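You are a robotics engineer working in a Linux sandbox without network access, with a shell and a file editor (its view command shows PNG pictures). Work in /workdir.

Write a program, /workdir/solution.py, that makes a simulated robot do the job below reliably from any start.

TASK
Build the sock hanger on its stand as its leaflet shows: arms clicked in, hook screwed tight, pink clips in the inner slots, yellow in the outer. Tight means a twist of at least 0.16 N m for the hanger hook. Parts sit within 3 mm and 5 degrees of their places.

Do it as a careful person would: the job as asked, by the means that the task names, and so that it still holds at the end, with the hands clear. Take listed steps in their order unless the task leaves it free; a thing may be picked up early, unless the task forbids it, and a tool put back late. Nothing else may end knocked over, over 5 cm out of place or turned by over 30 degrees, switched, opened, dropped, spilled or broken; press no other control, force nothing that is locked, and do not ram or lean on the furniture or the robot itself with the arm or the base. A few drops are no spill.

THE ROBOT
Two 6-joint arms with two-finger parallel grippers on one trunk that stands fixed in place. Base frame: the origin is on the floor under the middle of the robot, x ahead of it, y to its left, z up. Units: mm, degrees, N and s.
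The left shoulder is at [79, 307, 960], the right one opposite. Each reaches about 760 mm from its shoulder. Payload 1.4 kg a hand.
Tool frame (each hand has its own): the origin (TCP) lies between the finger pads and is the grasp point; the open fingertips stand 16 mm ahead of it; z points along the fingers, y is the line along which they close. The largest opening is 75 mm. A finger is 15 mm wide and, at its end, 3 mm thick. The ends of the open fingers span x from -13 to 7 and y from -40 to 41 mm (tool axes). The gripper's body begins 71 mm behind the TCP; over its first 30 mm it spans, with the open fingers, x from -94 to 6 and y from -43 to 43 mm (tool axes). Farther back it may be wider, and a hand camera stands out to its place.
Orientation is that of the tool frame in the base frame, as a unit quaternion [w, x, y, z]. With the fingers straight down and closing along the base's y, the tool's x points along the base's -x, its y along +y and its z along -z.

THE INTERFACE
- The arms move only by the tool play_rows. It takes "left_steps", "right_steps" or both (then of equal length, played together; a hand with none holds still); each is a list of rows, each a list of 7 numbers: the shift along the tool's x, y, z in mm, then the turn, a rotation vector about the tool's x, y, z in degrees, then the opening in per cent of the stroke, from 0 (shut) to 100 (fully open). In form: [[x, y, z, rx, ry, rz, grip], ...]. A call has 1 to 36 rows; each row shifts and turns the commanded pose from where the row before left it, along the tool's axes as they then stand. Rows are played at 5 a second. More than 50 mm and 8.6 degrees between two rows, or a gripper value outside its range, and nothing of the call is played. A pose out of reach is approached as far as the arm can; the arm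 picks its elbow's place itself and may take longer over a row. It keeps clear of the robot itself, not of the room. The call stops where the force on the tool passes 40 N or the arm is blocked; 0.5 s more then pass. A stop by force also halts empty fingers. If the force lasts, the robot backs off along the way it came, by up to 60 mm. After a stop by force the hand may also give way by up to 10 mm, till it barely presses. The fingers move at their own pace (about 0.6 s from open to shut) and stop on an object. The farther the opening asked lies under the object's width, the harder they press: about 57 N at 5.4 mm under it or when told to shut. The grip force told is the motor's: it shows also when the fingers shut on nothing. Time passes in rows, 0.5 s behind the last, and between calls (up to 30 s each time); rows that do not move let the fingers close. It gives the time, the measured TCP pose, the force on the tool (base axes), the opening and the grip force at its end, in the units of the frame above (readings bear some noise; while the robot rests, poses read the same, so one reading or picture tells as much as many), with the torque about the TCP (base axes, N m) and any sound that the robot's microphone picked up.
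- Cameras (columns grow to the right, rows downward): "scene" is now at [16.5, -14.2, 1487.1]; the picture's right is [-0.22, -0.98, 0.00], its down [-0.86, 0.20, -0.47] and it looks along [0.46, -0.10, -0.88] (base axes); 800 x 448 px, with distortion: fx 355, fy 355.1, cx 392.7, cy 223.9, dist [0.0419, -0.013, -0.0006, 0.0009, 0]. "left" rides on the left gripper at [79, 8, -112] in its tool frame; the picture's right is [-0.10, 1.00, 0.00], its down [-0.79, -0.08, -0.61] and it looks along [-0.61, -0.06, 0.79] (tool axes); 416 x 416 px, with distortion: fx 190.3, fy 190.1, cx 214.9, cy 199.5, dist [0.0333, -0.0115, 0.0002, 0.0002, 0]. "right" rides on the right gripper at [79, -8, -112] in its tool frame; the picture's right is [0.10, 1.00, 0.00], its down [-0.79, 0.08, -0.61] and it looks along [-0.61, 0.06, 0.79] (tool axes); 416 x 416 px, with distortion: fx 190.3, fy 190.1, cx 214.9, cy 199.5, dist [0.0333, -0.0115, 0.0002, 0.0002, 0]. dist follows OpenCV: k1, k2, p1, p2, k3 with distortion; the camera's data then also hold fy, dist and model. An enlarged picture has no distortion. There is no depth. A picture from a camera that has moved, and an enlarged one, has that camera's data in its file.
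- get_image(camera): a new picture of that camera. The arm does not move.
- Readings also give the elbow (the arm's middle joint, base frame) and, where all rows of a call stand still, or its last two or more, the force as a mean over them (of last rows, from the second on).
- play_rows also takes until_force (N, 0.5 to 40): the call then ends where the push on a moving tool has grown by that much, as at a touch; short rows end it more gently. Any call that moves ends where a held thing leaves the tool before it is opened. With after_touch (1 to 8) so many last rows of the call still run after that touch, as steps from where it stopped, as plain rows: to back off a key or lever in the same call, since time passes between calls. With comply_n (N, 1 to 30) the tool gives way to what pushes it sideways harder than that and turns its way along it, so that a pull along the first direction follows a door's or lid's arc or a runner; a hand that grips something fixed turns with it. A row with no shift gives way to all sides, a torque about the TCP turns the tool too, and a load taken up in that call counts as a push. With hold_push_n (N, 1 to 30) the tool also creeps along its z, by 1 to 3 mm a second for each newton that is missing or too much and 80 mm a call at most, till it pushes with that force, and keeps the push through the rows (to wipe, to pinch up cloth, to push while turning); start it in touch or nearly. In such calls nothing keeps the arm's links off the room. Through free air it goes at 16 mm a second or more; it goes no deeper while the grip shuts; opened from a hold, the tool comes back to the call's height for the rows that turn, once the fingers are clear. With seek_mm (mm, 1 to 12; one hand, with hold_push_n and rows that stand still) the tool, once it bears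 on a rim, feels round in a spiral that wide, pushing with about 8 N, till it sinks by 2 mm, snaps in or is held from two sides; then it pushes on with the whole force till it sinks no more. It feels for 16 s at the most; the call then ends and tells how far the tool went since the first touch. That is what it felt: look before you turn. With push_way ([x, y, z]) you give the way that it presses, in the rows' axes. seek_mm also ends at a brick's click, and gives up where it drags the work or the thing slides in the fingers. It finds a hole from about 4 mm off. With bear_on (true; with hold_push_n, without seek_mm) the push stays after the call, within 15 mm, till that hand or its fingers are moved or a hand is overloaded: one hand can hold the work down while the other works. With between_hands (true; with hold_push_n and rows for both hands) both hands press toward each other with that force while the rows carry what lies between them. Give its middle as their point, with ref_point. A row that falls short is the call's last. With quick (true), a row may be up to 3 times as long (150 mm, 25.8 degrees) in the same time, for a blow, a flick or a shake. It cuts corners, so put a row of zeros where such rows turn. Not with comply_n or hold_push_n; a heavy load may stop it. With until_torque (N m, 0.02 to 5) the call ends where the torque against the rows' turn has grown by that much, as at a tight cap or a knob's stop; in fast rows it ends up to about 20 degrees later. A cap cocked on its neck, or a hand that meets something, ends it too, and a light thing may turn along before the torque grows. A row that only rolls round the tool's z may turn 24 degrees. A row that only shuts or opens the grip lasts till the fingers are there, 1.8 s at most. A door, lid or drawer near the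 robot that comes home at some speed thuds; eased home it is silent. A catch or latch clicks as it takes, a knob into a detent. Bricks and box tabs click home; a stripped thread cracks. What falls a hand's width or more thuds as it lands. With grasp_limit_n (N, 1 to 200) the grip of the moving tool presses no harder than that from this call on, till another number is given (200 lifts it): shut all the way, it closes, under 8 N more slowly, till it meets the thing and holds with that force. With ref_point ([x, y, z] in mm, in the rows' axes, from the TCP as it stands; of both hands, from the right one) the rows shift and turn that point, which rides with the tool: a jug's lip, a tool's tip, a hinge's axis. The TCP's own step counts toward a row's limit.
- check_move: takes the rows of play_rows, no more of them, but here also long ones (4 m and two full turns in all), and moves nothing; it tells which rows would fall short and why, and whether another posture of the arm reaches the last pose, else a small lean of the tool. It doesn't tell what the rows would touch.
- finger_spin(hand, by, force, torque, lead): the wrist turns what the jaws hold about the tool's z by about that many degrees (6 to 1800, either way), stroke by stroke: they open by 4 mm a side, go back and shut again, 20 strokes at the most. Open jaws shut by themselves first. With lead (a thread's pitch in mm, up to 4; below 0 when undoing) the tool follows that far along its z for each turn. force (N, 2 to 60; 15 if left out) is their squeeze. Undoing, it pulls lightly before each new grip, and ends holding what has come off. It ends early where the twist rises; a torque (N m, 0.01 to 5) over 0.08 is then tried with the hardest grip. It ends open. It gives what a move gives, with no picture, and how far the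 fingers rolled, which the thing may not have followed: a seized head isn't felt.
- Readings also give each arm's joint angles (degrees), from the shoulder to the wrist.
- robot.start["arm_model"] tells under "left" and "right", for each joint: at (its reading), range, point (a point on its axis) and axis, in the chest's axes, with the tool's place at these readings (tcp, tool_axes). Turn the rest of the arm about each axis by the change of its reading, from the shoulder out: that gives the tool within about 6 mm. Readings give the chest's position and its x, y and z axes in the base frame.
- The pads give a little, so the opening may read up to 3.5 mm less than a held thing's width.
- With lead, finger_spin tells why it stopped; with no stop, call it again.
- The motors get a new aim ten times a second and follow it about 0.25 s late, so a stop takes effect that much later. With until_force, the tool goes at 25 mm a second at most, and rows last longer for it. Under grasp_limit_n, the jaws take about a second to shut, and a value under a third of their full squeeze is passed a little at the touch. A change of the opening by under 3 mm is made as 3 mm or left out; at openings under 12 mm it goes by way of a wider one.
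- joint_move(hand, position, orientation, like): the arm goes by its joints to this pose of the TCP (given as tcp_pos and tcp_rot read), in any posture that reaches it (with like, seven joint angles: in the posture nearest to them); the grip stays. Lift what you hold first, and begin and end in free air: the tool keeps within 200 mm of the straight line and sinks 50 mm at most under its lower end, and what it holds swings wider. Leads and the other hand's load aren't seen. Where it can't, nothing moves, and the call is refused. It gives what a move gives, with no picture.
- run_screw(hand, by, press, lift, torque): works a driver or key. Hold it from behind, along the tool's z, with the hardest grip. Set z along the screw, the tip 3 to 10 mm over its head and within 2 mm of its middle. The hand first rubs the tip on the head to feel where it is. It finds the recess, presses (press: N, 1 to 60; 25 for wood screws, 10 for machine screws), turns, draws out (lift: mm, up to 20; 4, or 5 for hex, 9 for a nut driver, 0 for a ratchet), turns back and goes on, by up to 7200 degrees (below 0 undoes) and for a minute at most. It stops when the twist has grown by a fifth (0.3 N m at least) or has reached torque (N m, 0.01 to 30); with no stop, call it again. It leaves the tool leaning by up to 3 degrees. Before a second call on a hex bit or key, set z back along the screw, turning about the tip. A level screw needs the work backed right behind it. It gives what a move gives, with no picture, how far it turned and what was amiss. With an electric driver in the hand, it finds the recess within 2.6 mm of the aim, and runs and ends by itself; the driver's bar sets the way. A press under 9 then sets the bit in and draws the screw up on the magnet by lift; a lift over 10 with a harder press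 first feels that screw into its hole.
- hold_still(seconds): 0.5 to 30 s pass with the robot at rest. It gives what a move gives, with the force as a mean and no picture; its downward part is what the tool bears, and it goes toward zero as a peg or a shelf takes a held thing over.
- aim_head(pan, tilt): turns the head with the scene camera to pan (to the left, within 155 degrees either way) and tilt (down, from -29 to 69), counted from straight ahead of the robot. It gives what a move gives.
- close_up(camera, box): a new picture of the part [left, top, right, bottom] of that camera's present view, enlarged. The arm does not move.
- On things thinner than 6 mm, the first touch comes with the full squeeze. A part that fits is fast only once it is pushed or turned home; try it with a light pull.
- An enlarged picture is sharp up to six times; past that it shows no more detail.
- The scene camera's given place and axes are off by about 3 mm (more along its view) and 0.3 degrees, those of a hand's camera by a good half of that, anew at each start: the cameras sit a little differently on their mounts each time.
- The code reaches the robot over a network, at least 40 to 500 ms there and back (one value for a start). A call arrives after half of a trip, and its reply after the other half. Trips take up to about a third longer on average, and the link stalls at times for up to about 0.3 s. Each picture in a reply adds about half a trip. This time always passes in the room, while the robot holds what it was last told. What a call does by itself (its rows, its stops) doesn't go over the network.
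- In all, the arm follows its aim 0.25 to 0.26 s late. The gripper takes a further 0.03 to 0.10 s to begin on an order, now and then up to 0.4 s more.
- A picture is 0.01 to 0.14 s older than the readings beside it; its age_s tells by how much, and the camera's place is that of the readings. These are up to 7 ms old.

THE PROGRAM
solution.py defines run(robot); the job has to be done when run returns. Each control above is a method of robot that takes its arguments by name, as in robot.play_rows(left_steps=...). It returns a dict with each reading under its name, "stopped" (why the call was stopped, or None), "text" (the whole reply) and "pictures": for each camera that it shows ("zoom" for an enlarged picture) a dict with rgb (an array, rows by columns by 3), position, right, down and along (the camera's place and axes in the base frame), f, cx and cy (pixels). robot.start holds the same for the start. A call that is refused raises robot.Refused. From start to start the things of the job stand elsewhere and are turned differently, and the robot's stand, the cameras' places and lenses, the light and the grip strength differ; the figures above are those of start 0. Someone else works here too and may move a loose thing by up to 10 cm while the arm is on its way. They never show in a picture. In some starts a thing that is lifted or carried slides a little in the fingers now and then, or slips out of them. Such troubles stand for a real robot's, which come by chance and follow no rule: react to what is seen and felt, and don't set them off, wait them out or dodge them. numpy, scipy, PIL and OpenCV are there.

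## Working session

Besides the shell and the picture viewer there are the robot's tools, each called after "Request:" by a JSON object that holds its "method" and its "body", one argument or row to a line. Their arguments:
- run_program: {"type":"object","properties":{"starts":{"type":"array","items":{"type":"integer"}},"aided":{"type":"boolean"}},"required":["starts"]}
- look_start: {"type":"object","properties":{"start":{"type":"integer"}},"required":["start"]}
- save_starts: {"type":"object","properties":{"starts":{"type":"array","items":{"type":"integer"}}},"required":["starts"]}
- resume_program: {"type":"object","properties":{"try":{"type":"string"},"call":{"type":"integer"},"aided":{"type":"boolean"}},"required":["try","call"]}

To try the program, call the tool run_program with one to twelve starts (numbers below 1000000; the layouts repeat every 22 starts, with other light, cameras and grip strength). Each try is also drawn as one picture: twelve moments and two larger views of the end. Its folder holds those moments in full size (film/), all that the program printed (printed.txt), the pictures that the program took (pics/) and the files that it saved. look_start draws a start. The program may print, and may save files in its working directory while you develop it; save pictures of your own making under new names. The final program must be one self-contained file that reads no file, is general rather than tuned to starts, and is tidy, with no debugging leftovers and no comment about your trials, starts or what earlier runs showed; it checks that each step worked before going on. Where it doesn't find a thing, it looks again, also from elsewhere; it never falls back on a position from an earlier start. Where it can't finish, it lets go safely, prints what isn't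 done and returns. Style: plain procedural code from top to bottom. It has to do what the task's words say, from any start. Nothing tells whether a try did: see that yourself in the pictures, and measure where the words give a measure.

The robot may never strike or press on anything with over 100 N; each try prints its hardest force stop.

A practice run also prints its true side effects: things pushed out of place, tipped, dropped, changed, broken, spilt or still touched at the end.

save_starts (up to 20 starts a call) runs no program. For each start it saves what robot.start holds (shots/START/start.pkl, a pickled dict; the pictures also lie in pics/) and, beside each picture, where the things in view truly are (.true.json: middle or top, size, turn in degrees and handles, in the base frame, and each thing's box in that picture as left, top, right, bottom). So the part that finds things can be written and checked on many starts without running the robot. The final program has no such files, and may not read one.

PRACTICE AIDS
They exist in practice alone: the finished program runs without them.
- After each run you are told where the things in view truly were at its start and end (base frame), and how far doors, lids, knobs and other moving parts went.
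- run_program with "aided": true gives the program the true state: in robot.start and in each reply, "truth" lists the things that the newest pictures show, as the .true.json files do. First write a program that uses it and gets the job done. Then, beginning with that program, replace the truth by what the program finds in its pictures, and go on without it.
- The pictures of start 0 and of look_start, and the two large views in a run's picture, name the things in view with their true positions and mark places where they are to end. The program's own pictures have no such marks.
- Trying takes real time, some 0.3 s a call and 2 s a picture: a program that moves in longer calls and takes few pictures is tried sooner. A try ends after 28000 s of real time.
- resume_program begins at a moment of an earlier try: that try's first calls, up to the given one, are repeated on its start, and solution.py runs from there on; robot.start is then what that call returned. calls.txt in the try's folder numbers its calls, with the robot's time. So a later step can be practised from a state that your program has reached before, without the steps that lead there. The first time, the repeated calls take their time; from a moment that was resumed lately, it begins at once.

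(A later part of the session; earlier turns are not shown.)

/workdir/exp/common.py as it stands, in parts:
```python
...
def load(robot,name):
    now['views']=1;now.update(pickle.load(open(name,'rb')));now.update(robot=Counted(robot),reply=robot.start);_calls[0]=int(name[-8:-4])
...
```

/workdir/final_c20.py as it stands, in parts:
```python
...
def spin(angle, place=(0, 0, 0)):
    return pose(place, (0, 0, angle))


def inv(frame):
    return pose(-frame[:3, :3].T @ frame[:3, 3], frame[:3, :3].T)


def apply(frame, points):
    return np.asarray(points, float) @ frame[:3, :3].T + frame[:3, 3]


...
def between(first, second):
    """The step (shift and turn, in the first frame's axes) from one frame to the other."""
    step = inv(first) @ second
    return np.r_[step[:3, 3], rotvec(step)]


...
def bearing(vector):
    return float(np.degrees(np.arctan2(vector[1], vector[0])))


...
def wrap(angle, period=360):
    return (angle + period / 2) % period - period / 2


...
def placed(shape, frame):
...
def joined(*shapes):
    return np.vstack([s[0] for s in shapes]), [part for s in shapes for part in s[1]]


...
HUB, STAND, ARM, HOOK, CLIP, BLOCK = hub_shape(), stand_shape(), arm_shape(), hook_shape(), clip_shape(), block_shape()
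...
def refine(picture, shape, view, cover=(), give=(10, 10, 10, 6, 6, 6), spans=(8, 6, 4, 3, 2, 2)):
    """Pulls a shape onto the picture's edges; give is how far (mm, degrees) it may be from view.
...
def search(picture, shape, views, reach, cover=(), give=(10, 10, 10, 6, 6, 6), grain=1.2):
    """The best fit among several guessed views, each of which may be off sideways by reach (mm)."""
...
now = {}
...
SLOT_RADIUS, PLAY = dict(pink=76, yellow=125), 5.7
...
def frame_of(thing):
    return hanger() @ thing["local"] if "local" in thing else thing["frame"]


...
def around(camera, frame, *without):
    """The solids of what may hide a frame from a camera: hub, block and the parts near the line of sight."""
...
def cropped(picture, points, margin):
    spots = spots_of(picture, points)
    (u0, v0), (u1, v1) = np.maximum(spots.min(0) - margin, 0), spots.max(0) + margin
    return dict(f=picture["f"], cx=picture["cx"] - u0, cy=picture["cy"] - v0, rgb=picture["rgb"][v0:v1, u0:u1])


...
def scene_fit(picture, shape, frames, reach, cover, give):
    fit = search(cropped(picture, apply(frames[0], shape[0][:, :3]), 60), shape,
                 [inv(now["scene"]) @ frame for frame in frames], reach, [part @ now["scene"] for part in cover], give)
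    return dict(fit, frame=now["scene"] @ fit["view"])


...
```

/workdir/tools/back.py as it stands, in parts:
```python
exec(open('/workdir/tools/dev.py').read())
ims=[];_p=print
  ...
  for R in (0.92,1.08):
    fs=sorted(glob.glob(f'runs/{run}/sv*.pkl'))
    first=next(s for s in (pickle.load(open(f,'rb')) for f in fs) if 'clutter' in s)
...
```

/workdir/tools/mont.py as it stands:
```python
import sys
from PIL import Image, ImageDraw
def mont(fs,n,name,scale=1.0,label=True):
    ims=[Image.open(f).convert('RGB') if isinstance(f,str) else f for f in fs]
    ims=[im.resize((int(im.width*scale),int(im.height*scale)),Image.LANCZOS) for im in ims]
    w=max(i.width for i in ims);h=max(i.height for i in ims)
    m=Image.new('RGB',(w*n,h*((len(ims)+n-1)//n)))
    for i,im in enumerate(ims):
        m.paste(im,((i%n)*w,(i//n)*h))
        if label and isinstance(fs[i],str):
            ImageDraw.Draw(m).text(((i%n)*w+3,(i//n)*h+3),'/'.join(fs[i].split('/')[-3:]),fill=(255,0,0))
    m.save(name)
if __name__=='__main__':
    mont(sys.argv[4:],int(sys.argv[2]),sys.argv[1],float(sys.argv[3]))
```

View /tmp/a.png

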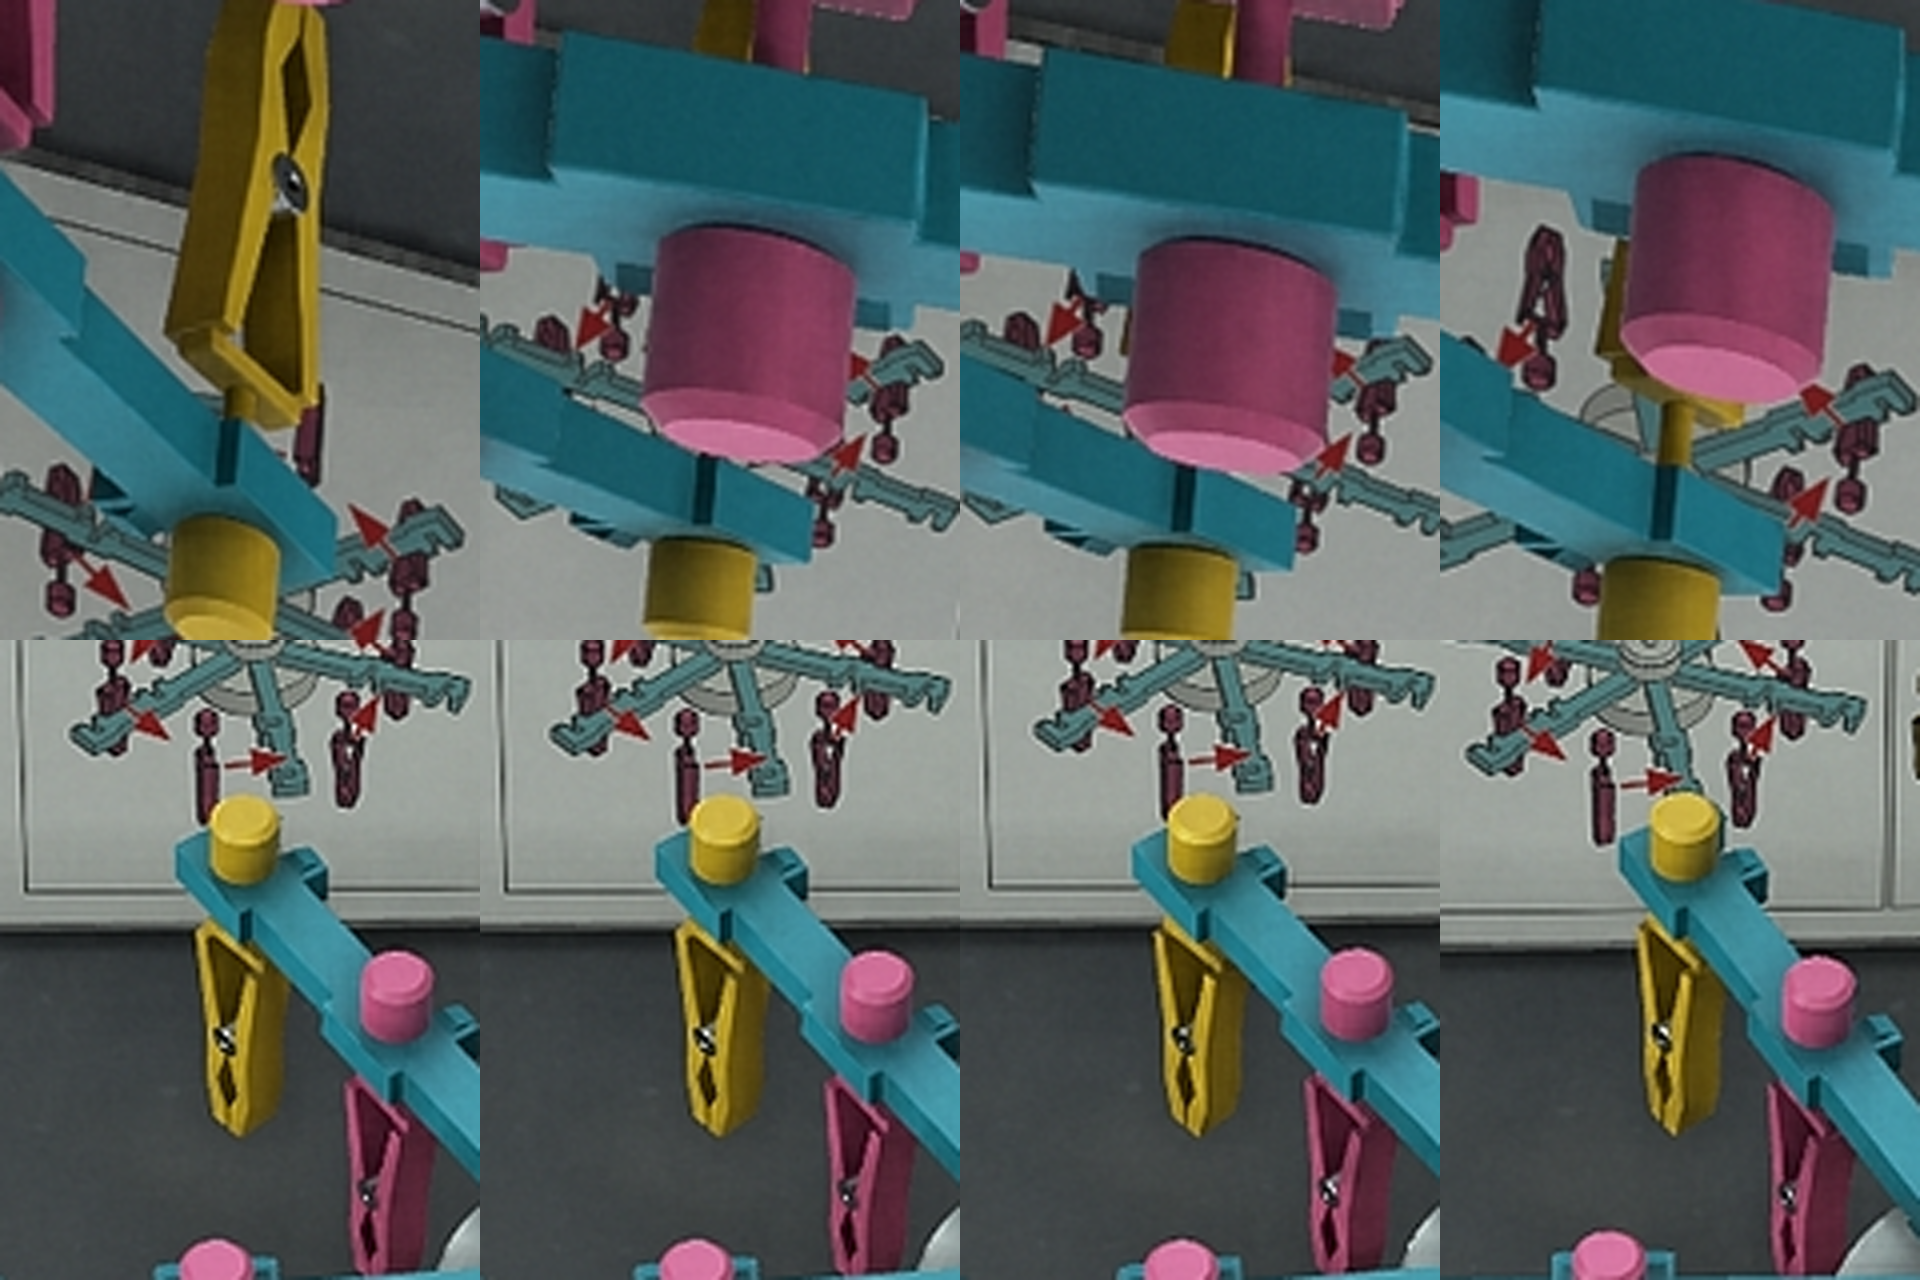

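```bash
cd /workdir; cat > tools/yaw2.py <<'EOF'
exec(open('/workdir/tools/dev.py').read())
_p=print
def print(*a):pass
out=[]
for d in sys.argv[2:]:
    f=sorted(glob.glob(d+'/sv*.pkl'))[-1];now.clear();now.update(pickle.load(open(f,'rb')))
    p=dict(now['pano'],rgb=cv2.imread(f.replace('sv','pano').replace('.pkl','.jpg'))[:,:,::-1].copy())
    if p['camera']!='scene':continue
    whole = joined(HUB, *[placed(ARM, thing["local"]) for thing in now["built"].values() if thing["kind"] == "arm"])
    hub = scene_fit(p, whole, [now["hub"] @ spin(turn) for turn in np.arange(-9, 8, 1.5)], 2, (), (1, 1, 0.1, 0.5, 0.5, 2))
    now["twist"] = between(now["hub"], hub["frame"])[5]
    for t in now['built'].values():
        if t['kind'] not in SLOT_RADIUS:continue
        F=frame_of(t);cov=around('scene',F,t);q=cropped(p,apply(F,CLIP[0][:,:3]),60);cv=[c@now['scene'] for c in cov];V=inv(now['scene'])@F
        s=search(q,CLIP,[V],2,cv,(1.5,1.5,1,1,1,3));y0=between(V,s['view'])[5]
        turns=np.arange(-16,17,2)
        sh=[refine(q,CLIP,s['view']@spin(a-y0),cv,(2,2,2,2,2,.1),(3,2,2))['share'] for a in turns]
        fr=[refine(q,CLIP,s['view']@spin(a-y0),cv,(2,2,2,2,2,10),(3,2,2,2)) for a in (-8,0,8)]
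        view=wrap(bearing(inv(V)[:3,3]),180)
        out.append(dict(run=d[5:],name=t['name'],pos=F[:2,3].round(),view=view,y0=y0,share=s['share'],count=s['count'],sh=sh,free=[(between(V,h['view'])[5],h['share'],np.sqrt(np.linalg.pinv(h['info'])[5,5])) for h in fr]))
pickle.dump(out,open(sys.argv[1],'wb'))
EOF
(OMP_NUM_THREADS=1 python3 tools/yaw2.py /tmp/ya.pkl runs/061_* runs/059_start13[2-7] &) ; time OMP_NUM_THREADS=1 python3 tools/yaw2.py /tmp/yb.pkl runs/062_* runs/059_start13[89] runs/059_start14*; sleep 3; python3 - <<'EOF'
import pickle,numpy as np
np.set_printoptions(precision=2,suppress=True,linewidth=200)
o=pickle.load(open('/tmp/ya.pkl','rb'))+pickle.load(open('/tmp/yb.pkl','rb'))
print(len(o),'y0 std',np.std([e['y0'] for e in o]),np.percentile(np.abs([e['y0'] for e in o]),[50,90,99,100]))
for lo in range(0,90,10):
    s=[e for e in o if lo<=abs(e['view'])<lo+10]
    if s:
        b=[max(e['free'],key=lambda f:f[1])[0] for e in s];m=[e['free'][1][0] for e in s]
        print(lo,len(s),'y0',np.std([e['y0'] for e in s]).round(2),'mid',np.mean(m).round(2),np.std(m).round(2),np.abs(m).max().round(1),'best',np.std(b).round(2),np.abs(b).max().round(1),'spread',np.median([np.ptp([f[0] for f in e['free']]) for e in s]).round(1))
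for e in o:
    b=max(e['free'],key=lambda f:f[1])
    if abs(e['free'][1][0])>3.8 or abs(b[0])>4.2:print(e['run'],e['name'],e['pos'],round(e['view']),e['count'],round(e['y0'],1),np.array(e['free']).ravel())
EOF
```

```text
432 y0 std 1.0810248795055017 [0.76 2.14 3.32 4.26]
0 28 y0 1.3 mid 0.19 2.44 7.4 best 6.41 11.0 spread 15.3
10 32 y0 1.12 mid 2.88 1.94 5.6 best 2.36 7.3 spread 2.1
20 84 y0 0.92 mid 2.77 2.91 10.4 best 3.12 11.7 spread 1.7
30 72 y0 0.83 mid 1.34 1.13 4.1 best 2.18 14.5 spread 0.5
40 53 y0 1.05 mid 0.2 1.43 3.5 best 1.51 4.2 spread 0.4
50 19 y0 0.9 mid 0.88 1.26 3.1 best 1.29 2.8 spread 0.5
60 28 y0 0.86 mid 0.81 1.41 3.7 best 1.47 3.7 spread 0.9
70 63 y0 0.98 mid 0.4 1.8 6.1 best 2.2 5.4 spread 1.4
80 53 y0 0.6 mid 0.61 1.41 4.6 best 1.98 7.0 spread 2.2
061_start144 ('pink', 5) [ 590. -142.] 2 76 0.0 [ -8.17   0.88 180.8    0.37   0.88 158.56   7.8    0.89  58.32]
061_start144 ('pink', 2) [ 444. -100.] 2 79 0.0 [ -8.26   0.89 152.65   0.22   0.87 158.82   7.58   0.9   66.19]
061_start144 ('yellow', 5) [ 637. -155.] 2 72 0.0 [ -9.55   0.87  14.59   0.2    0.86 131.78   8.24   0.88  62.54]
061_start144 ('yellow', 1) [486.   0.] 76 245 2.5 [2.28 0.92 1.9  3.87 0.9  1.95 4.46 0.9  1.96]
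061_start144 ('yellow', 2) [397. -87.] 3 210 -2.6 [-4.04  0.85  1.76 -3.62  0.86  1.72  8.74  0.89  1.67]
061_start145 ('pink', 5) [574.  -8.] 29 224 -0.0 [-1.13  0.8   2.56  7.57  0.83  2.39  8.68  0.84  2.33]
061_start145 ('yellow', 1) [508. 155.] -72 248 3.3 [5.32 0.87 2.37 6.14 0.87 2.38 7.24 0.87 2.43]
061_start146 ('pink', 5) [ 573. -103.] 19 167 0.9 [ 1.91  0.86  3.79  4.51  0.86  5.5  17.98  0.83  3.53]
061_start146 ('pink', 2) [441. -27.] 26 222 2.3 [2.85 0.83 1.83 3.54 0.83 1.85 7.1  0.87 2.02]
061_start146 ('yellow', 5) [ 616. -127.] 18 196 2.7 [3.66 0.9  2.84 4.56 0.87 2.82 5.27 0.86 2.75]
061_start147 ('pink', 5) [ 627. -114.] 19 174 1.5 [2.66 0.84 2.5  3.82 0.83 2.41 4.7  0.82 2.41]
061_start147 ('yellow', 5) [ 670. -139.] 18 203 0.1 [-0.2   0.88  1.65  0.04  0.88  1.66  5.75  0.9   2.35]
061_start148 ('pink', 5) [ 629. -111.] 20 175 2.2 [5.06 0.85 2.28 5.   0.86 2.24 7.28 0.9  2.12]
061_start148 ('yellow', 5) [ 672. -135.] 18 210 4.0 [-0.8   0.8   1.86  4.12  0.94  2.52  5.02  0.94  2.55]
061_start149 ('yellow', 5) [ 620. -137.] 17 212 3.0 [3.59 0.87 1.7  3.96 0.88 2.47 4.52 0.88 2.49]
061_start150 ('pink', 5) [ 664. -106.] 20 178 1.5 [6.24 0.86 2.9  4.89 0.83 3.38 8.58 0.85 2.41]
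061_start150 ('yellow', 5) [ 707. -130.] 19 215 2.5 [3.61 0.91 1.8  3.92 0.91 1.78 4.29 0.9  1.76]
061_start150 ('yellow', 2) [490.  -7.] 29 289 1.4 [0.72 0.8  1.68 3.65 0.79 1.91 5.79 0.8  1.81]
061_start151 ('pink', 1) [563. -39.] 86 266 0.7 [1.04 0.84 2.19 1.78 0.85 2.19 6.97 0.91 2.5 ]
061_start151 ('yellow', 2) [455. -53.] 23 275 2.3 [-0.6   0.92  1.3   4.43  0.93  1.46  5.38  0.93  1.7 ]
061_start152 ('pink', 5) [621. -63.] 24 196 1.7 [4.24 0.83 2.63 8.99 0.86 2.1  9.96 0.83 1.93]
061_start152 ('yellow', 5) [663. -88.] 22 229 1.8 [2.25 0.79 1.85 4.89 0.8  1.92 5.51 0.82 1.88]
061_start153 ('pink', 5) [ 680. -107.] 21 197 1.9 [5.85 0.87 2.3  6.77 0.86 2.18 7.43 0.85 2.22]
061_start153 ('pink', 2) [549. -30.] 27 216 2.0 [2.92 0.8  1.83 3.5  0.8  1.82 4.3  0.84 1.84]
061_start153 ('yellow', 0) [723.  -7.] -30 280 2.7 [-7.97  0.71  1.79  4.13  0.9   1.69  4.4   0.91  1.67]
061_start153 ('yellow', 5) [ 722. -132.] 20 227 1.1 [1.94 0.84 2.16 4.68 0.87 2.05 6.   0.85 2.04]
061_start156 ('pink', 5) [ 672. -108.] 21 166 2.2 [3.5  0.87 3.52 4.34 0.86 3.39 8.77 0.86 2.34]
061_start156 ('pink', 2) [541. -31.] 27 211 1.7 [2.17 0.86 1.7  2.65 0.86 1.71 5.58 0.87 2.01]
061_start156 ('yellow', 1) [607.  55.] -84 266 0.7 [-3.6   0.92  2.45  4.41  0.95  2.08  5.33  0.95  2.15]
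061_start159 ('pink', 5) [675. -60.] 25 195 0.4 [-1.09  0.74  3.35  7.38  0.77  3.19  9.88  0.76  2.58]
061_start159 ('yellow', 5) [717. -84.] 23 237 3.3 [7.28 0.89 1.85 7.72 0.88 1.82 8.08 0.87 1.8 ]
059_start132 ('pink', 5) [ 622. -106.] 19 163 2.4 [6.89 0.86 2.7  5.62 0.87 3.36 6.28 0.88 3.36]
059_start132 ('yellow', 2) [447.  -7.] 29 277 1.0 [1.05 0.92 1.21 1.15 0.92 1.22 6.44 0.94 1.43]
059_start133 ('pink', 3) [482.  72.] -5 85 -0.1 [-6.82  0.82 31.11 -1.46  0.81 42.85  8.68  0.8  85.2 ]
059_start134 ('pink', 5) [ 673. -113.] 21 185 1.8 [6.86 0.85 2.02 6.39 0.89 2.21 4.31 0.89 2.83]
059_start135 ('pink', 5) [621. -58.] 24 184 0.5 [ 0.09  0.84  2.8  10.38  0.87  2.08  7.67  0.88  2.82]
059_start135 ('yellow', 5) [664. -82.] 23 217 1.8 [1.14 0.83 2.05 4.36 0.84 1.88 4.97 0.87 1.87]
059_start136 ('pink', 5) [572. -58.] 24 202 2.4 [5.36 0.83 2.61 9.31 0.91 2.05 6.72 0.93 2.99]
059_start136 ('yellow', 5) [614. -83.] 22 209 1.7 [3.3  0.83 2.02 4.04 0.84 2.   5.   0.86 2.02]
059_start137 ('pink', 5) [657. -56.] 25 190 0.7 [0.1  0.71 3.23 3.66 0.72 3.1  9.35 0.78 2.54]
059_start137 ('yellow', 0) [699.  45.] -26 253 -1.5 [-12.93   0.89   1.85  -5.75   0.91   2.01  -4.72   0.92   2.06]
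062_start154 ('pink', 5) [ 625. -109.] 20 180 2.8 [4.06 0.93 2.9  4.9  0.91 2.85 5.97 0.93 3.1 ]
062_start155 ('pink', 0) [622. 113.] -4 85 0.1 [-7.72  0.85 22.55 -0.12  0.86 31.31  7.3   0.87 41.76]
062_start155 ('pink', 4) [528.  20.] -72 256 -0.0 [-0.69  0.86  2.19 -0.02  0.86  2.21  4.7   0.9   2.53]
062_start155 ('yellow', 0) [669. 125.] -4 98 -0.4 [ -7.96   0.84 318.53   0.03   0.83 344.2    7.66   0.84  53.76]
062_start156 ('pink', 5) [ 672. -108.] 21 177 0.8 [-2.09  0.71  3.74  7.82  0.82  2.53  5.61  0.83  3.52]
062_start156 ('yellow', 1) [606.  55.] -85 265 0.7 [-3.88  0.91  2.4   4.64  0.94  2.11  5.44  0.95  2.1 ]
062_start157 ('pink', 5) [622. -55.] 25 181 1.6 [ 9.9   0.91  2.17 10.41  0.86  2.07 10.87  0.85  2.36]
062_start158 ('pink', 5) [568. -53.] 24 184 2.9 [4.99 0.8  1.99 5.62 0.82 1.97 5.93 0.81 1.97]
062_start159 ('pink', 5) [675. -60.] 25 195 0.7 [-0.35  0.74  3.82  3.65  0.73  3.28 11.68  0.77  2.64]
062_start159 ('yellow', 5) [717. -84.] 23 228 2.3 [5.28 0.85 2.22 6.32 0.85 2.16 7.7  0.84 2.06]
062_start160 ('pink', 4) [ 503. -151.] 73 263 -1.0 [-5.42  0.84  3.1  -4.22  0.83  3.18 -1.31  0.83  2.69]
062_start160 ('yellow', 0) [613. -14.] -31 277 1.1 [-14.48   0.85   1.84   2.11   0.84   1.84   3.18   0.83   1.82]
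062_start160 ('yellow', 2) [397. -11.] 29 263 2.5 [4.23 0.86 1.87 4.95 0.86 1.83 5.38 0.86 1.86]
062_start161 ('pink', 0) [628. 116.] -4 124 -1.9 [-6.26  0.76  6.17 -4.24  0.81  2.67 -3.61  0.81  2.72]
062_start161 ('pink', 3) [481.  77.] -5 93 0.0 [-8.28  0.84 15.23 -0.12  0.8  28.8   6.48  0.84 45.61]
062_start161 ('pink', 4) [535.  23.] -72 256 2.0 [3.62 0.91 2.34 3.96 0.92 2.3  4.33 0.91 2.5 ]
062_start161 ('yellow', 5) [643.   8.] 46 289 -1.3 [-4.21  0.86  2.44 -3.34  0.85  2.43 -1.46  0.84  2.55]
062_start162 ('pink', 2) [444. -86.] 18 142 1.9 [-0.78  0.79  1.55  3.75  0.79  2.26  4.48  0.79  2.24]
062_start162 ('yellow', 5) [ 618. -186.] 12 178 -1.2 [-4.23  0.8   2.38 -3.45  0.8   2.42  8.5   0.79  3.16]
062_start163 ('pink', 5) [ 620. -111.] 20 164 1.3 [2.28 0.86 3.77 4.44 0.87 3.2  5.93 0.82 2.94]
062_start163 ('pink', 4) [ 554. -149.] 74 261 0.2 [-5.02  0.88  2.93  2.66  0.84  2.57  3.87  0.83  2.59]
062_start163 ('yellow', 1) [554.  52.] -84 249 1.0 [1.94 0.9  2.63 4.57 0.9  2.44 5.75 0.9  2.45]
062_start164 ('pink', 5) [ 590. -143.] 0 74 0.0 [ -8.55   0.82 118.95   0.12   0.79 504.51   8.77   0.83 118.03]
062_start164 ('pink', 2) [ 443. -105.] 0 81 0.0 [ -7.94   0.85  85.42   0.09   0.84 379.35   8.21   0.84  74.5 ]
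062_start164 ('yellow', 5) [ 638. -156.] 0 72 0.0 [ -8.16   0.96 133.54   0.06   0.94 347.82   8.35   0.94  81.09]
062_start164 ('yellow', 2) [396. -93.] 1 208 -4.3 [-6.76  0.81  1.97  7.39  0.89  1.88  7.68  0.89  1.91]
062_start165 ('yellow', 5) [712. -84.] 23 233 2.9 [4.62 0.87 2.05 6.12 0.88 1.84 6.39 0.91 1.82]
059_start138 ('pink', 5) [ 571. -110.] 19 169 2.1 [4.1  0.87 3.7  4.91 0.89 3.64 5.66 0.87 3.61]
059_start139 ('pink', 0) [619. 117.] -4 88 -0.1 [-10.95   0.85   7.41   2.78   0.78  10.68   7.14   0.82  17.73]
059_start139 ('yellow', 0) [666. 130.] -3 91 0.1 [-7.81  0.79 12.89 -3.45  0.76  3.77  7.35  0.82 25.25]
059_start140 ('pink', 2) [441. -78.] 21 196 0.9 [1.04 0.86 1.86 4.19 0.9  2.6  4.98 0.89 2.59]
059_start141 ('pink', 5) [ 617. -104.] 20 168 2.3 [5.52 0.93 2.76 3.17 0.9  3.01 7.54 0.86 2.17]
059_start141 ('yellow', 5) [ 660. -128.] 18 200 3.8 [7.01 0.88 1.71 4.08 0.89 2.47 7.06 0.91 1.88]
059_start142 ('pink', 5) [ 597. -147.] 0 82 0.0 [ -8.55   0.78 118.12   0.1    0.78 507.11   8.79   0.78 110.18]
059_start142 ('yellow', 5) [ 645. -159.] 0 88 -0.0 [ -9.11   0.91  12.85  -0.06   0.88 238.12   8.09   0.9   56.25]
059_start142 ('yellow', 2) [403. -96.] 0 208 -3.2 [-4.73  0.88  1.95  5.17  0.87  1.95  5.82  0.87  2.03]
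059_start143 ('pink', 5) [671. -60.] 25 176 1.7 [ 1.88  0.82  2.41  3.87  0.79  2.62 10.81  0.79  1.97]
059_start143 ('yellow', 0) [713.  41.] -27 277 3.3 [-6.46  0.75  1.54  4.07  0.92  1.39  4.23  0.91  1.39]
059_start143 ('yellow', 5) [713. -84.] 23 234 1.6 [-0.74  0.81  1.68  7.13  0.85  1.77  9.24  0.86  1.65]
real	1m20.807s
user	1m20.239s
sys	0m0.130s
```

```bash
cd /workdir; sed -n '1,/^def slanting/p' src/70_plan.py; sed -n '/^def lay_down/,$p' src/75_carry.py; sed -n '/^def swung/,/^def size/p' src/10_geom.py; sed -n '/^def within_reach/,/^def where/p;/^def settle/,/^def close_up/p' src/40_move.py
```

```text
# ---------------------------------------------------------------- choosing hand, grip and way

HOP = 7.0
ROLLS = (0, 3, -3, 5, -5, 7, -7, 9, -9)


def way_out(stop, maps):
    """The shift that takes a part out of its slot or from under the hanger; None where it can be lifted straight."""
    points = points_of(stop)
    if stop["site"] == "slot":
        return slot_way(stop) * (15 + ((frame_of(stop)[:3, 3] - points) @ slot_way(stop)).max()) + 5 * UP
    low = stop["site"] == "table" and points[:, 2].max() < HUB_TOP
    if low and (maps[2][cells(points[from_hub(points) < 155])] > HUB_TOP).any():
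        nearest = (points[from_hub(points).argmin()] - now["hub"][:3, 3]) * (1, 1, 0)
        return unit(nearest) * 158 - nearest + UP * min(25, HUB_TOP - 6 - points[:, 2].max())


def gape(stop):
    """How wide the fingers come apart for a part at a stop."""
    return 50 if stop["kind"] == "hook" and lean(frame_of(stop)) > 45 else KIT[stop["kind"]]["wide"]


def rolling(tools):
    """How awkward it is that one finger stands lower than the other."""
    return (tools[..., 2, 1] / 0.4) ** 2


def efforts(stop, maps, picking):
    """For each hand and grip, how awkward it is to hold a part at a stop."""
    kit, frame = KIT[stop["kind"]], frame_of(stop)
    tools = frame @ kit["grips"]
    steep = tools[..., 2, 2] < dict(stud=-0.62, slot=-0.08, hole=-0.08).get(stop["site"], -0.49)
    usable = kit["fine"] & steep & (rolling(tools) < 2.4)
    if stop["site"] == "pocket":
        usable &= TILTS >= -10
    lift, side = dict(slot=75, hole=90).get(stop["site"], 20), way_out(stop, maps)
    width = gape(stop) if picking or stop["site"] != "pocket" else 20
    cost = np.full((2, *usable.shape), np.inf)
    for i, hand in enumerate(HANDS):
        cost[i][usable] = effort(hand, tools[usable], width, maps, lift, side)
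        for turn in (-20, -40, -60) if stop["site"] == "stud" else ():
            cost[i][usable] = np.maximum(cost[i][usable], effort(hand, frame @ spin(turn) @ kit["grips"][usable], width, maps))
    edge_on = (stop["site"] == "slot") * (abs(tools[..., 2, :] @ (79, 0, -112, 1) - HUB_TOP + 7) < 12)
    return cost + rolling(tools) + 10 * edge_on + stop.get("strain", 0) + 4 * (side is not None and stop["site"] == "table")


def tipped(cost):
    """Efforts for setting the hook down on a slant, from which it drops upright."""
    padded = np.pad(cost, ((0, 0), (0, 0), (6, 6)), constant_values=np.inf)
    return np.array([padded[..., 6 + k:6 + k + cost.shape[2]] + (k / 3) ** 2 for k in range(-6, 7)])


def slanting(stop):
def lay_down(hand):
    """Lays what the hand holds, as flat as it can, on a free spot of the table."""
    maps, load = reliefs(), load_of(hand)
    bulk = np.vstack([load, hand_points(30)[0]])
    tools = [tool_pose(spot, heading, tilt) for spot in free_spots(maps)[:5]
             for heading in range(-90, 91, 30) for tilt in range(-30, 61, 5)]
    tools = np.array([raised(tool, TABLE + 2 - apply(tool, bulk)[:, 2].min()) for tool in tools])
    cost = [apply(tool, load.mean(0))[2] + 100 * (not bare(apply(tool, load), maps)) for tool in tools]
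    tool = tools[(cost + effort(hand, tools, 64, maps)).argmin()]
    travel(hand, raised(tool, 30))
    move(hand, tool, pace=6)
    unload(hand)
    release(hand, opening(hand) + 20)


def free_hands():
    """Sets down what is held and takes both hands out of the way."""
    for hand in HANDS:
        if not parked(hand):
            unload(hand)
            if now["holding"] and now["holding"]["hand"] == hand and opening(hand) > 2.5:
                lay_down(hand)
            else:
                release(hand, now["width"][hand] or opening(hand) + 20, 25)
            park(hand)
def swung(frame, axis, angle):
    """A frame turned clockwise about the upright through a point."""
    return spin(-angle, axis) @ pose(-axis) @ frame


def size(vector):
def within_reach(hand, tools):
    """The first of some poses that is well within reach, or else the one that comes nearest to it."""
    return max(tools, key=lambda tool: min(4, reserve(hand, tool)))


def where(hand):
def settle(hand, target, within=0.6):
    """In free air: works off what the soft joints leave between the tool and its target, less exacting with each try."""
    for tries in range(7):
        off = max(map(size, between(where(hand), target).reshape(2, 3)))
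        if off < within + tries ** 2 / 16 or off > 4.5 and tries > 1:
            break
        if not move(hand, target, pace=20) and now["reply"]["stopped"]:
            raise Trouble("the %s hand met something: %s" % (hand, now["reply"]["stopped"]))


def set_width(hand, width, rest=4, **options):
    now["width"][hand] = width
    play(hand, [np.zeros(6)] * rest, **options)


# ---------------------------------------------------------------- looking

def close_up(camera, points, margin=6):
```

```bash
cd /workdir; cmp solution.py final_c20.py && echo same; wc -l solution.py; grep -n "^def " solution.py | wc -l; grep -n "def check_seat" -A 75 solution.py | head -150
```

```text
same
2439 solution.py
232
2051:def check_seat(hand, stop):
2052-    """Looks how a clip hangs; if the next arm is in the way, from higher up. One that hangs amiss is noted to be hung anew."""
2053-    cover = placed(CLIP, frame_of(stop))[1]
2054-    try:
2055-        hub = see_slot(hand, stop, cover)
2056-    except Trouble:
2057-        move(hand, backed(where(hand), 30), pace=12)
2058-        hub = see_slot(hand, stop, cover)
2059-    seat = hub @ stop["local"]
2060-    fit = spun(sight(hand, CLIP, perches(seat, stop), 8, (3, 3, 0.3, 3, 3, 2), around(hand, seat, stop)))
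2061-    miss, out = between(seat, fit["frame"]), (fit["frame"] - seat)[:3, 3] @ slot_way(stop)
2062-    if fit["share"] < 0.5:
2063-        raise Trouble("a clip is not seen in its slot")
2064-    if fit["share"] < 0.6 or out > 2.5 or size(miss[:2]) > 5 or size(miss[3:5]) > 7 or abs(miss[5]) > 4:
2065-        stop.update(local=inv(hub) @ fit["frame"], bound=stop.get("bound", stop["name"]))
2066-
2067-
2068-def into_slot(hand, stop):
2069-    """Hangs a clip in its slot and checks its seat. Further tries aim a little outward or inward."""
2070-    clear, stop["swing"] = way_in(hand, stop)
2071-    high = max((80, 70, 60, 50), key=lambda up: min(4, reserve(hand, at_slot(hanger(), stop, clear, up=up))))
2072-    travel(hand, at_slot(hanger(), stop, clear, up=high))
2073-    in_hand()
2074-    hub = see_slot(hand, stop, held_solids())
2075-    settle(hand, at_slot(hub, stop, clear, up=high), 1.2)
2076-    beside = at_slot(hub, stop, clear)
2077-    try:
2078-        slide_clip(hand, beside, pace=12)
2079-        if not any(stem_in(hand, stop, outward) for outward in (0, 4.5, -4.5)):
2080-            raise Trouble("a clip's stem does not find its slot")
2081-    except Trouble:
2082-        if now["holding"]:
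2083-            move(hand, raised(where(hand), max(0, (beside - where(hand))[2, 3])), beside, pace=5)
2084-        raise
2085-    release(hand, 26, 25)
2086-    now["things"].append(stop)
2087-    check_seat(hand, stop)
2088-    if "bound" not in stop:
2089-        now["built"][stop["name"]] = now["things"].pop()
2090-
2091-
2092-def heading_of(tool):
2093-    return wrap(bearing(tool[:3, 1]) - 90)
2094-
2095-
2096-def onto_stud(hand, stop):
2097-    """Sets the hook on the stud and starts its thread under a light push."""
2098-    travel(hand, raised(aim(stop["frame"]), 22))
2099-    in_hand()
2100-    for height in (10, 6):
2101-        hub = see_hub(hand, held_solids())
2102-        tool = aim(hub @ stop["local"])
2103-        settle(hand, raised(tool, height), 0.5)
2104-    move(hand, raised(tool, -1), pace=2)
2105-    swings = np.array([swung(tool, hub[:3, 3], angle) for angle in range(10, 130, 10)])
2106-    blocked = np.append(np.isinf(effort(hand, swings, 64, reliefs())), True)
2107-    wind(hand, 10 * blocked.argmax(), hold_push_n=4, push_way=downward(hand))
2108-    unload(hand)
2109-    yaw = bearing((inv(hanger()) @ where(hand) @ now["holding"]["held"])[:3, 0])
2110-    now["built"][stop["name"]], now["tight"] = on_hanger("hook", 0, yaw), 0
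2111-    release(hand, 66, 20)
2112-
2113-
2114-def collar_grip(height, heading, tilt):
2115-    return tool_pose(now["hub"][:3, 3] + UP * (height + 10), heading, tilt) @ pose((0, 0, -12))
2116-
2117-
2118-def screwing_grip():
2119-    """The hand, the tilt and the range of headings that give the longest strokes at the stud."""
2120-    headings, maps, best = np.arange(-150, 151, 5), reliefs(now["built"]["hook", 0]), (0,)
2121-    for hand, tilt in itertools.product(HANDS, range(30, 55, 5)):
2122-        free = effort(hand, np.array([collar_grip(10, heading, tilt) for heading in headings]), 66, maps, 8) < 1.8
2123-        for span in np.split(np.arange(len(free)), np.flatnonzero(np.diff(free)) + 1):
2124-            if free[span[0]]:
2125-                best = max(best, (min(5 * len(span), 150) - tilt / 2, hand, tilt, headings[span[0]], headings[span[-1]]))
2126-    if best[0] < 60:
```

```bash
cd /workdir; sed -n 2126,2439p solution.py
```

```text
    if best[0] < 60:
        raise Trouble("no hand has room to turn the hook")
    return best[1:]


def see_hook(hand, turned):
    """How the hook stands on the stud after it was turned so far: its bearing and its height over the hub."""
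    hook = now["built"]["hook", 0]
    yaw, height = bearing(frame_of(hook)[:3, 0]) - turned, hook["local"][2, 3] - turned * 1.25 / 360
    hub = see_hub(hand, placed(HOOK, spin(yaw, now["hub"][:3, 3] + UP * height))[1], (0, -4, 4))
    guess = hub @ spin(yaw - bearing(hub[:3, 0]), UP * height)
    fit = sight(hand, HOOK, [guess @ spin(turn) for turn in (0, -12, 12, 168, 180, 192)], 2, (0.3, 0.3, 2, 0.3, 0.3, 8))
    if fit["share"] < 0.43:
        raise Trouble("the hook is not seen on the stud")
    yaw, height = bearing(fit["frame"][:3, 0]), height + np.clip(between(guess, fit["frame"])[2], -1.5, 1.5) * 0.6
    hook["local"] = spin(yaw - bearing(hanger()[:3, 0]), UP * height)
    return yaw, height


def screw_tight():
    """Turns the hook stroke by stroke. The hub gives on its stand like a spring, so its twist shows the torque."""
    hand, tilt, last, first = screwing_grip()
    heading = (first + last) / 2
    approach(hand, raised(collar_grip(now["built"]["hook", 0]["local"][2, 3], heading, tilt), 25), 66)
    (yaw, height), twists = see_hook(hand, 0), []
    for _ in range(60):
        start = min(range(first, last, -5), key=lambda a: max(45, abs(wrap(yaw - a, 180))))
        back = np.linspace(heading, start, int(abs(start - heading) / 6) + 2)
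        if not move(hand, *[collar_grip(height, a, tilt) for a in back]):
            now["shunned"].append((hand, where(hand)))
            raise Trouble("the hand met something at the hook")
        set_width(hand, 0)
        if not grips_part(hand, KIT["hook"]["thick"]):
            raise Trouble("the fingers do not get the hook's collar")
        heading = heading_of(where(hand))
        for _ in range(40):
            if heading < last + 4 or now["tight"] > 1:
                break
            step = 150 if height > 11.4 else 30 if height > 10.6 else 12 if now["twist"] > -7.5 else 6
            wind(hand, min(heading - last, step), until_torque=0.3)
            turned = wrap(heading - heading_of(where(hand)))
            heading, (yaw, height) = heading - turned, see_hook(hand, turned)
            twists.append(now["twist"])
            now["tight"] += now["twist"] < max(-11, min(-9.5, np.median(twists) - 3.8)) and height < 10.8
        if now["tight"] > 1:
            wind(hand, now["twist"] - 1)
            release(hand, 66, 25)
            now["twist"] = 0
            return see_hook(hand, 0)
        set_width(hand, 66, 3)
    raise Trouble("the hook does not get tight")


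def crooked():
    return abs(now["twist"]) >= 0.8 and now["nudges"] < 3


def straighten():
    """Nudges the hanger, by one of its arms, back to the middle of its play on the stand."""
    now["nudges"] += 1
    straddles = np.array([spin(60 * k) @ pinch((100, 0, 8.3), 180, tilt) for k in range(6) for tilt in range(15, 45, 5)])
    hand, i = easiest(hanger() @ straddles, 32, reliefs())
    approach(hand, raised(hanger() @ straddles[i], 25), 32)
    for _ in range(4):
        hub = see_hub(hand, hook_solids(), (0, -2, 2))
        move(hand, hub @ straddles[i], pace=8)
        if abs(now["twist"]) < 0.8:
            break
        move(hand, hub @ spin(-now["twist"] - PLAY * np.sign(now["twist"])) @ straddles[i], pace=4)
        now["twist"] = 0
    release(hand, 32, 30)


# ---------------------------------------------------------------- making room for the hanger, and tidying up

SWEEP = np.array([rot((0, 0, 60 * k + turn)) @ (radius, 0, 0)
                  for k in range(6) for turn in range(-17, 10, 2) for radius in (100, 120, 137)])
CLIP_TIPS = np.array([rot((0, 0, 60 * k + turn)) @ (radius + 5, 0, 0)
                      for k in range(6) for turn in (-2, 2) for radius in SLOT_RADIUS.values()])
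# Spot, way and the radius that sets how readily the thing turns; pushed near one end, the block pivots about the other.
PUSHES = dict(block=[((40 * s, y, 15), (-s, 0, 0), max(72, np.sqrt(140 * abs(y)))) for s in (1, -1) for y in range(-110, 111, 10)]
              + [((x, 130 * s, 15), (0, -s, 0), 110) for s in (1, -1) for x in (-20, 0, 20)],
              leaflet=[((x, height * np.tan(np.pi / 6), height), (0, 1, 0), 115)
                       for x in range(-160, 161, 20) for height in (35, 70)])


def clearance(name, frame, spots=SWEEP):
    """How far the block or the leaflet keeps from some spots, such as where arms and hanging clips will swing."""
    x, y, _ = apply(inv(frame) @ now["hub"], spots).T
    return (np.maximum(x * np.sign(x.mean()) - 40, abs(y) - 130) if name == "block" else 15 - y).min()


def home_of(name):
    return now["homes"].get(name, now[name])


def apart(first, second):
    """The shift and the turn between two places of the block or the leaflet."""
    change = between(first, second)
    return size(change[:2]), abs(wrap(change[5], 180))


def crowding(frame, gap):
    """Whether the block, standing so, comes nearer than that to a hanging clip."""
    return clearance("block", frame, CLIP_TIPS) < gap


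def last_place():
    """Where the block is to end: as near to its home as the hanging clips leave room for."""
    home, turns = home_of("block"), sorted(range(-20, 21, 2), key=abs)
    away = unit(home[:3, 0] * (home[:3, 0] @ (home - now["hub"])[:3, 3]))
    places = (pose(away * off) @ home @ spin(turn) for off in itertools.count(0, 2) for turn in turns)
    return next(place for place in places if not crowding(place, 6))


def plan_push(name, rating, longest):
    """The push that leaves the thing best rated: hand, first pose and way. A place that is no gain is rated infinite."""
    frame, maps, pushes = now[name], reliefs(), []
    rim = prism(oblong(-41, 41, -131, 131), 0, 1, foot=False, sides=False)[::3, :3]
    for spot, way, radius in PUSHES[name]:
        way, moved = frame[:3, :3] @ way, frame
        for distance in range(5, longest + 1, 5):
            moved = pushed(moved, radius, np.array(spot[:2]), 5 * way)
            points = apply(moved, rim)
            fresh = (abs(apply(inv(frame), points)[:, :2]) - (45, 135)).max(1) > 0
            if apart(home_of(name), moved)[1] > 25 or name == "block" and maps[0][cells(points[fresh])].max(initial=0) > TABLE:
                break
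            pushes.append((rating(moved), spot, way, distance, moved))
    tips = np.array([tool_pose((0, 0, 0), heading, tilt) @ pose((0, 0, -13))
                     for heading in range(-150, 151, 15) for tilt in range(0, 65, 10)])
    best = (np.inf,)
    for cost, spot, way, distance, moved in sorted(pushes, key=lambda push: push[0]):
        if cost < best[0]:
            firsts = pose(apply(frame, spot) - 17 * way) @ tips
            for hand in HANDS:
                ends = pose(way * distance) @ firsts
                total = cost + 2 * effort(hand, firsts, 0, maps, 60)
                total[(reserve(hand, pose(12 * way) @ ends) < 5) | (room(hand, frame @ inv(moved) @ ends, 0, maps) < 2)] = np.inf
                best = min(best, (total.min(), hand, firsts[total.argmin()], way * (distance + 11)), key=lambda push: push[0])
    return best[1:]


def shove(hand, first, way):
    """Pushes along the table with the shut fingertips."""
    approach(hand, raised(first, 25), 0)
    if move(hand, first, pace=10):
        move(hand, pose(way) @ first, pace=5, until_force=22)
    move(hand, pose(-10 * unit(way)) @ where(hand), pose(-10 * unit(way) + 60 * UP) @ where(hand), pace=20)


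def push_aside(name):
    """Pushes the block of clips or the leaflet aside, as little as will do, if it stands under the hanger."""
    def rating(frame):
        gap, (off, turn) = clearance(name, frame), apart(home_of(name), frame)
        return max(0, 6 - gap) * 2 + off / 2 + turn / 3 if gap > clearance(name, now[name]) + 2 else np.inf

    for _ in range(5):
        push = plan_push(name, rating, 95) if clearance(name, now[name]) < 1 else ()
        if not push:
            break
        now["homes"][name] = home_of(name)
        shove(*push)
        survey()


def block_astray():
    """Whether the block is still to be pushed toward its home, or off the hanging clips."""
    return now["strokes"] > 0 and (apart(home_of("block"), now["block"])[0] > 47 or crowding(now["block"], 3))


def push_back():
    """Gives the empty block a short stroke toward where it is to end."""
    goal = last_place()

    def miss(frame):
        return np.hypot(*np.multiply(apart(goal, frame), (1, 3)))

    def rating(frame):
        gain = miss(frame) < miss(now["block"]) - 1.5 or crowding(now["block"], 3)
        return miss(frame) if gain and not crowding(frame, 6) else np.inf

    push = plan_push("block", rating, 45)
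    now["strokes"] = now["strokes"] - 1 if push else 0
    if push:
        shove(*push)


# ---------------------------------------------------------------- the job

SETBACKS, SETBACKS_IN_A_ROW, MOVES, PRESSES = 15, 8, 70, 16


def bring(thing, hand, grip, stop, slant):
    """Takes a part to its place or to a stop on the way there. A grip that fails is shunned from then on."""
    now["moves"] += 1
    if now["moves"] > MOVES:
        raise Trouble("the parts do not reach their places")
    now["shunned"].append((hand, frame_of(thing) @ grip))
    if not pick(thing, hand, grip, gape(thing), KIT[thing["kind"]]["thick"]):
        return
    now["shunned"][-1] = (hand, stop["frame"] @ grip)
    if stop["site"] == "table":
        set_down(hand, stop["frame"], slant, gape(stop))
        now["things"].append(stop)
        stop["frame"] = find(hand, stop, stop["frame"], 15)
    else:
        dict(pocket=into_pocket, stud=onto_stud, slot=into_slot)[stop["site"]](hand, stop)
    now["shunned"].pop()


def rake(thing, hand, poses):
    """Sets the shut fingertips down behind a part and draws it over the table."""
    entry, over, first, last = poses
    now["shunned"].append((hand, first))
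    approach(hand, entry, 0)
    try:
        if move(hand, over, pace=10):
            tip = apply(first, (0, 0, 16))
            off = pose(apply(find(hand, thing, thing["frame"], 12) @ inv(thing["frame"]), tip) - tip)
            if move(hand, off @ over, off @ first, pace=5):
                move(hand, off @ last, pace=5, until_force=18)
    finally:
        move(hand, raised(where(hand), (entry - where(hand))[2, 3]), entry, pace=10)


def fetch(thing, hand, grip, frame):
    """Takes a part with an odd grip and sets it down handier. The next time, another spot is preferred."""
    now["shunned"].append((hand, thing["frame"] @ grip))
    if pick(thing, hand, grip, ODD_WIDE, ODD_THICK):
        now["shunned"][-1] = (hand, frame @ squared(thing["kind"], grip))
        set_down(hand, frame, 0, ODD_CLEAR)
        now["things"].append(dict(thing, frame=frame))


def fetch_stranded():
    """Brings the parts that lie far off, shut in or the wrong way up to where they are handy."""
    while now["moves"] < MOVES:
        moves = [(fetch_move(thing), fetch, thing) for thing in stranded(8)]
        if not any(move_[0] < 45 for move_, _, _ in moves):
            moves += [(rake_move(thing), rake, thing) for thing in stranded(20)]
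        (cost, *how), step, thing = min(moves, key=lambda entry: entry[0][0], default=((np.inf,), None, None))
        if cost == np.inf:
            break
        now["moves"] += 1
        step(thing, *how)
        survey()


def left_to_do():
    missing = {kind: sum((kind, k) not in now["built"] for k in range(count)) for kind, count in COUNTS.items()}
    undone = ["%d %s part(s) not in place" % (count, kind) for kind, count in missing.items() if count]
    return undone + ["hook not tight"] * int(now["tight"] < 2)


def next_step():
    """Does the first of the leaflet's steps that is still open; when none is, tidies up."""
    press_loose_arms()
    if not left_to_do():
        return straighten() if crooked() else push_back() if block_astray() else None
    push_aside("leaflet")
    push_aside("block")
    fetch_stranded()
    for kind in COUNTS:
        if open_goals(kind) or kind == "hook" and now["tight"] < 2:
            while open_goals(kind):
                move_ = choose(kind)
                if not move_:
                    return bring(*clearing_move(kind))
                bring(*move_)
            return screw_tight() if kind == "hook" else None


def attempt(step):
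    """Tells whether a step went through."""
    try:
        step()
    except Exception as trouble:
        print("Setback:", trouble)
        return False
    return True


def build():
    """Goes from step to step. After each step or setback the hands are freed and the table is looked over anew."""
    setbacks = []
    while len(setbacks) < SETBACKS and setbacks.count(len(now["built"])) < SETBACKS_IN_A_ROW:
        seen = attempt(free_hands) and attempt(survey)
        if seen and not left_to_do() and not (loose_arm() or crooked() or block_astray()):
            return
        if not (seen and attempt(next_step)):
            setbacks.append(len(now["built"]))


def finish():
    """Frees the hands and tells what is not done."""
    undone = [] if any(attempt(free_hands) for _ in range(3)) else ["hands not clear"]
    undone += left_to_do() + ["an arm not heard to click in"] * (len(standing_arms()) > now["clicks"])
    print("Not done: " + ", ".join(undone) if undone else "The sock hanger is built.")
    for name in now["homes"]:
        off = apart(home_of(name), now[name])[0]
        if off > 50:
            print("Not back in its place: the %s, pushed %d mm aside to make room." % (name, off))


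def run(robot):
    start = robot.start
    now.update(robot=robot, reply=start, lens=start["pictures"], width={h: 75 for h in HANDS}, sights={h: [] for h in HANDS},
               errors={h: USUAL_ERRORS for h in HANDS}, slack={h: np.zeros(6) for h in HANDS},
               mount={h: inv(read_pose(start, h)) @ camera_pose(start["pictures"][h]) for h in HANDS},
               twist=0.0, tight=0, clicks=0, moves=0, nudges=0, strokes=12, views=0, holding=None, suspect=None,
               built={}, homes={}, things=[], shunned=[], missed=[], pressed=[])
    if any(attempt(get_ready) for _ in range(2)):
        build()
    finish()
```

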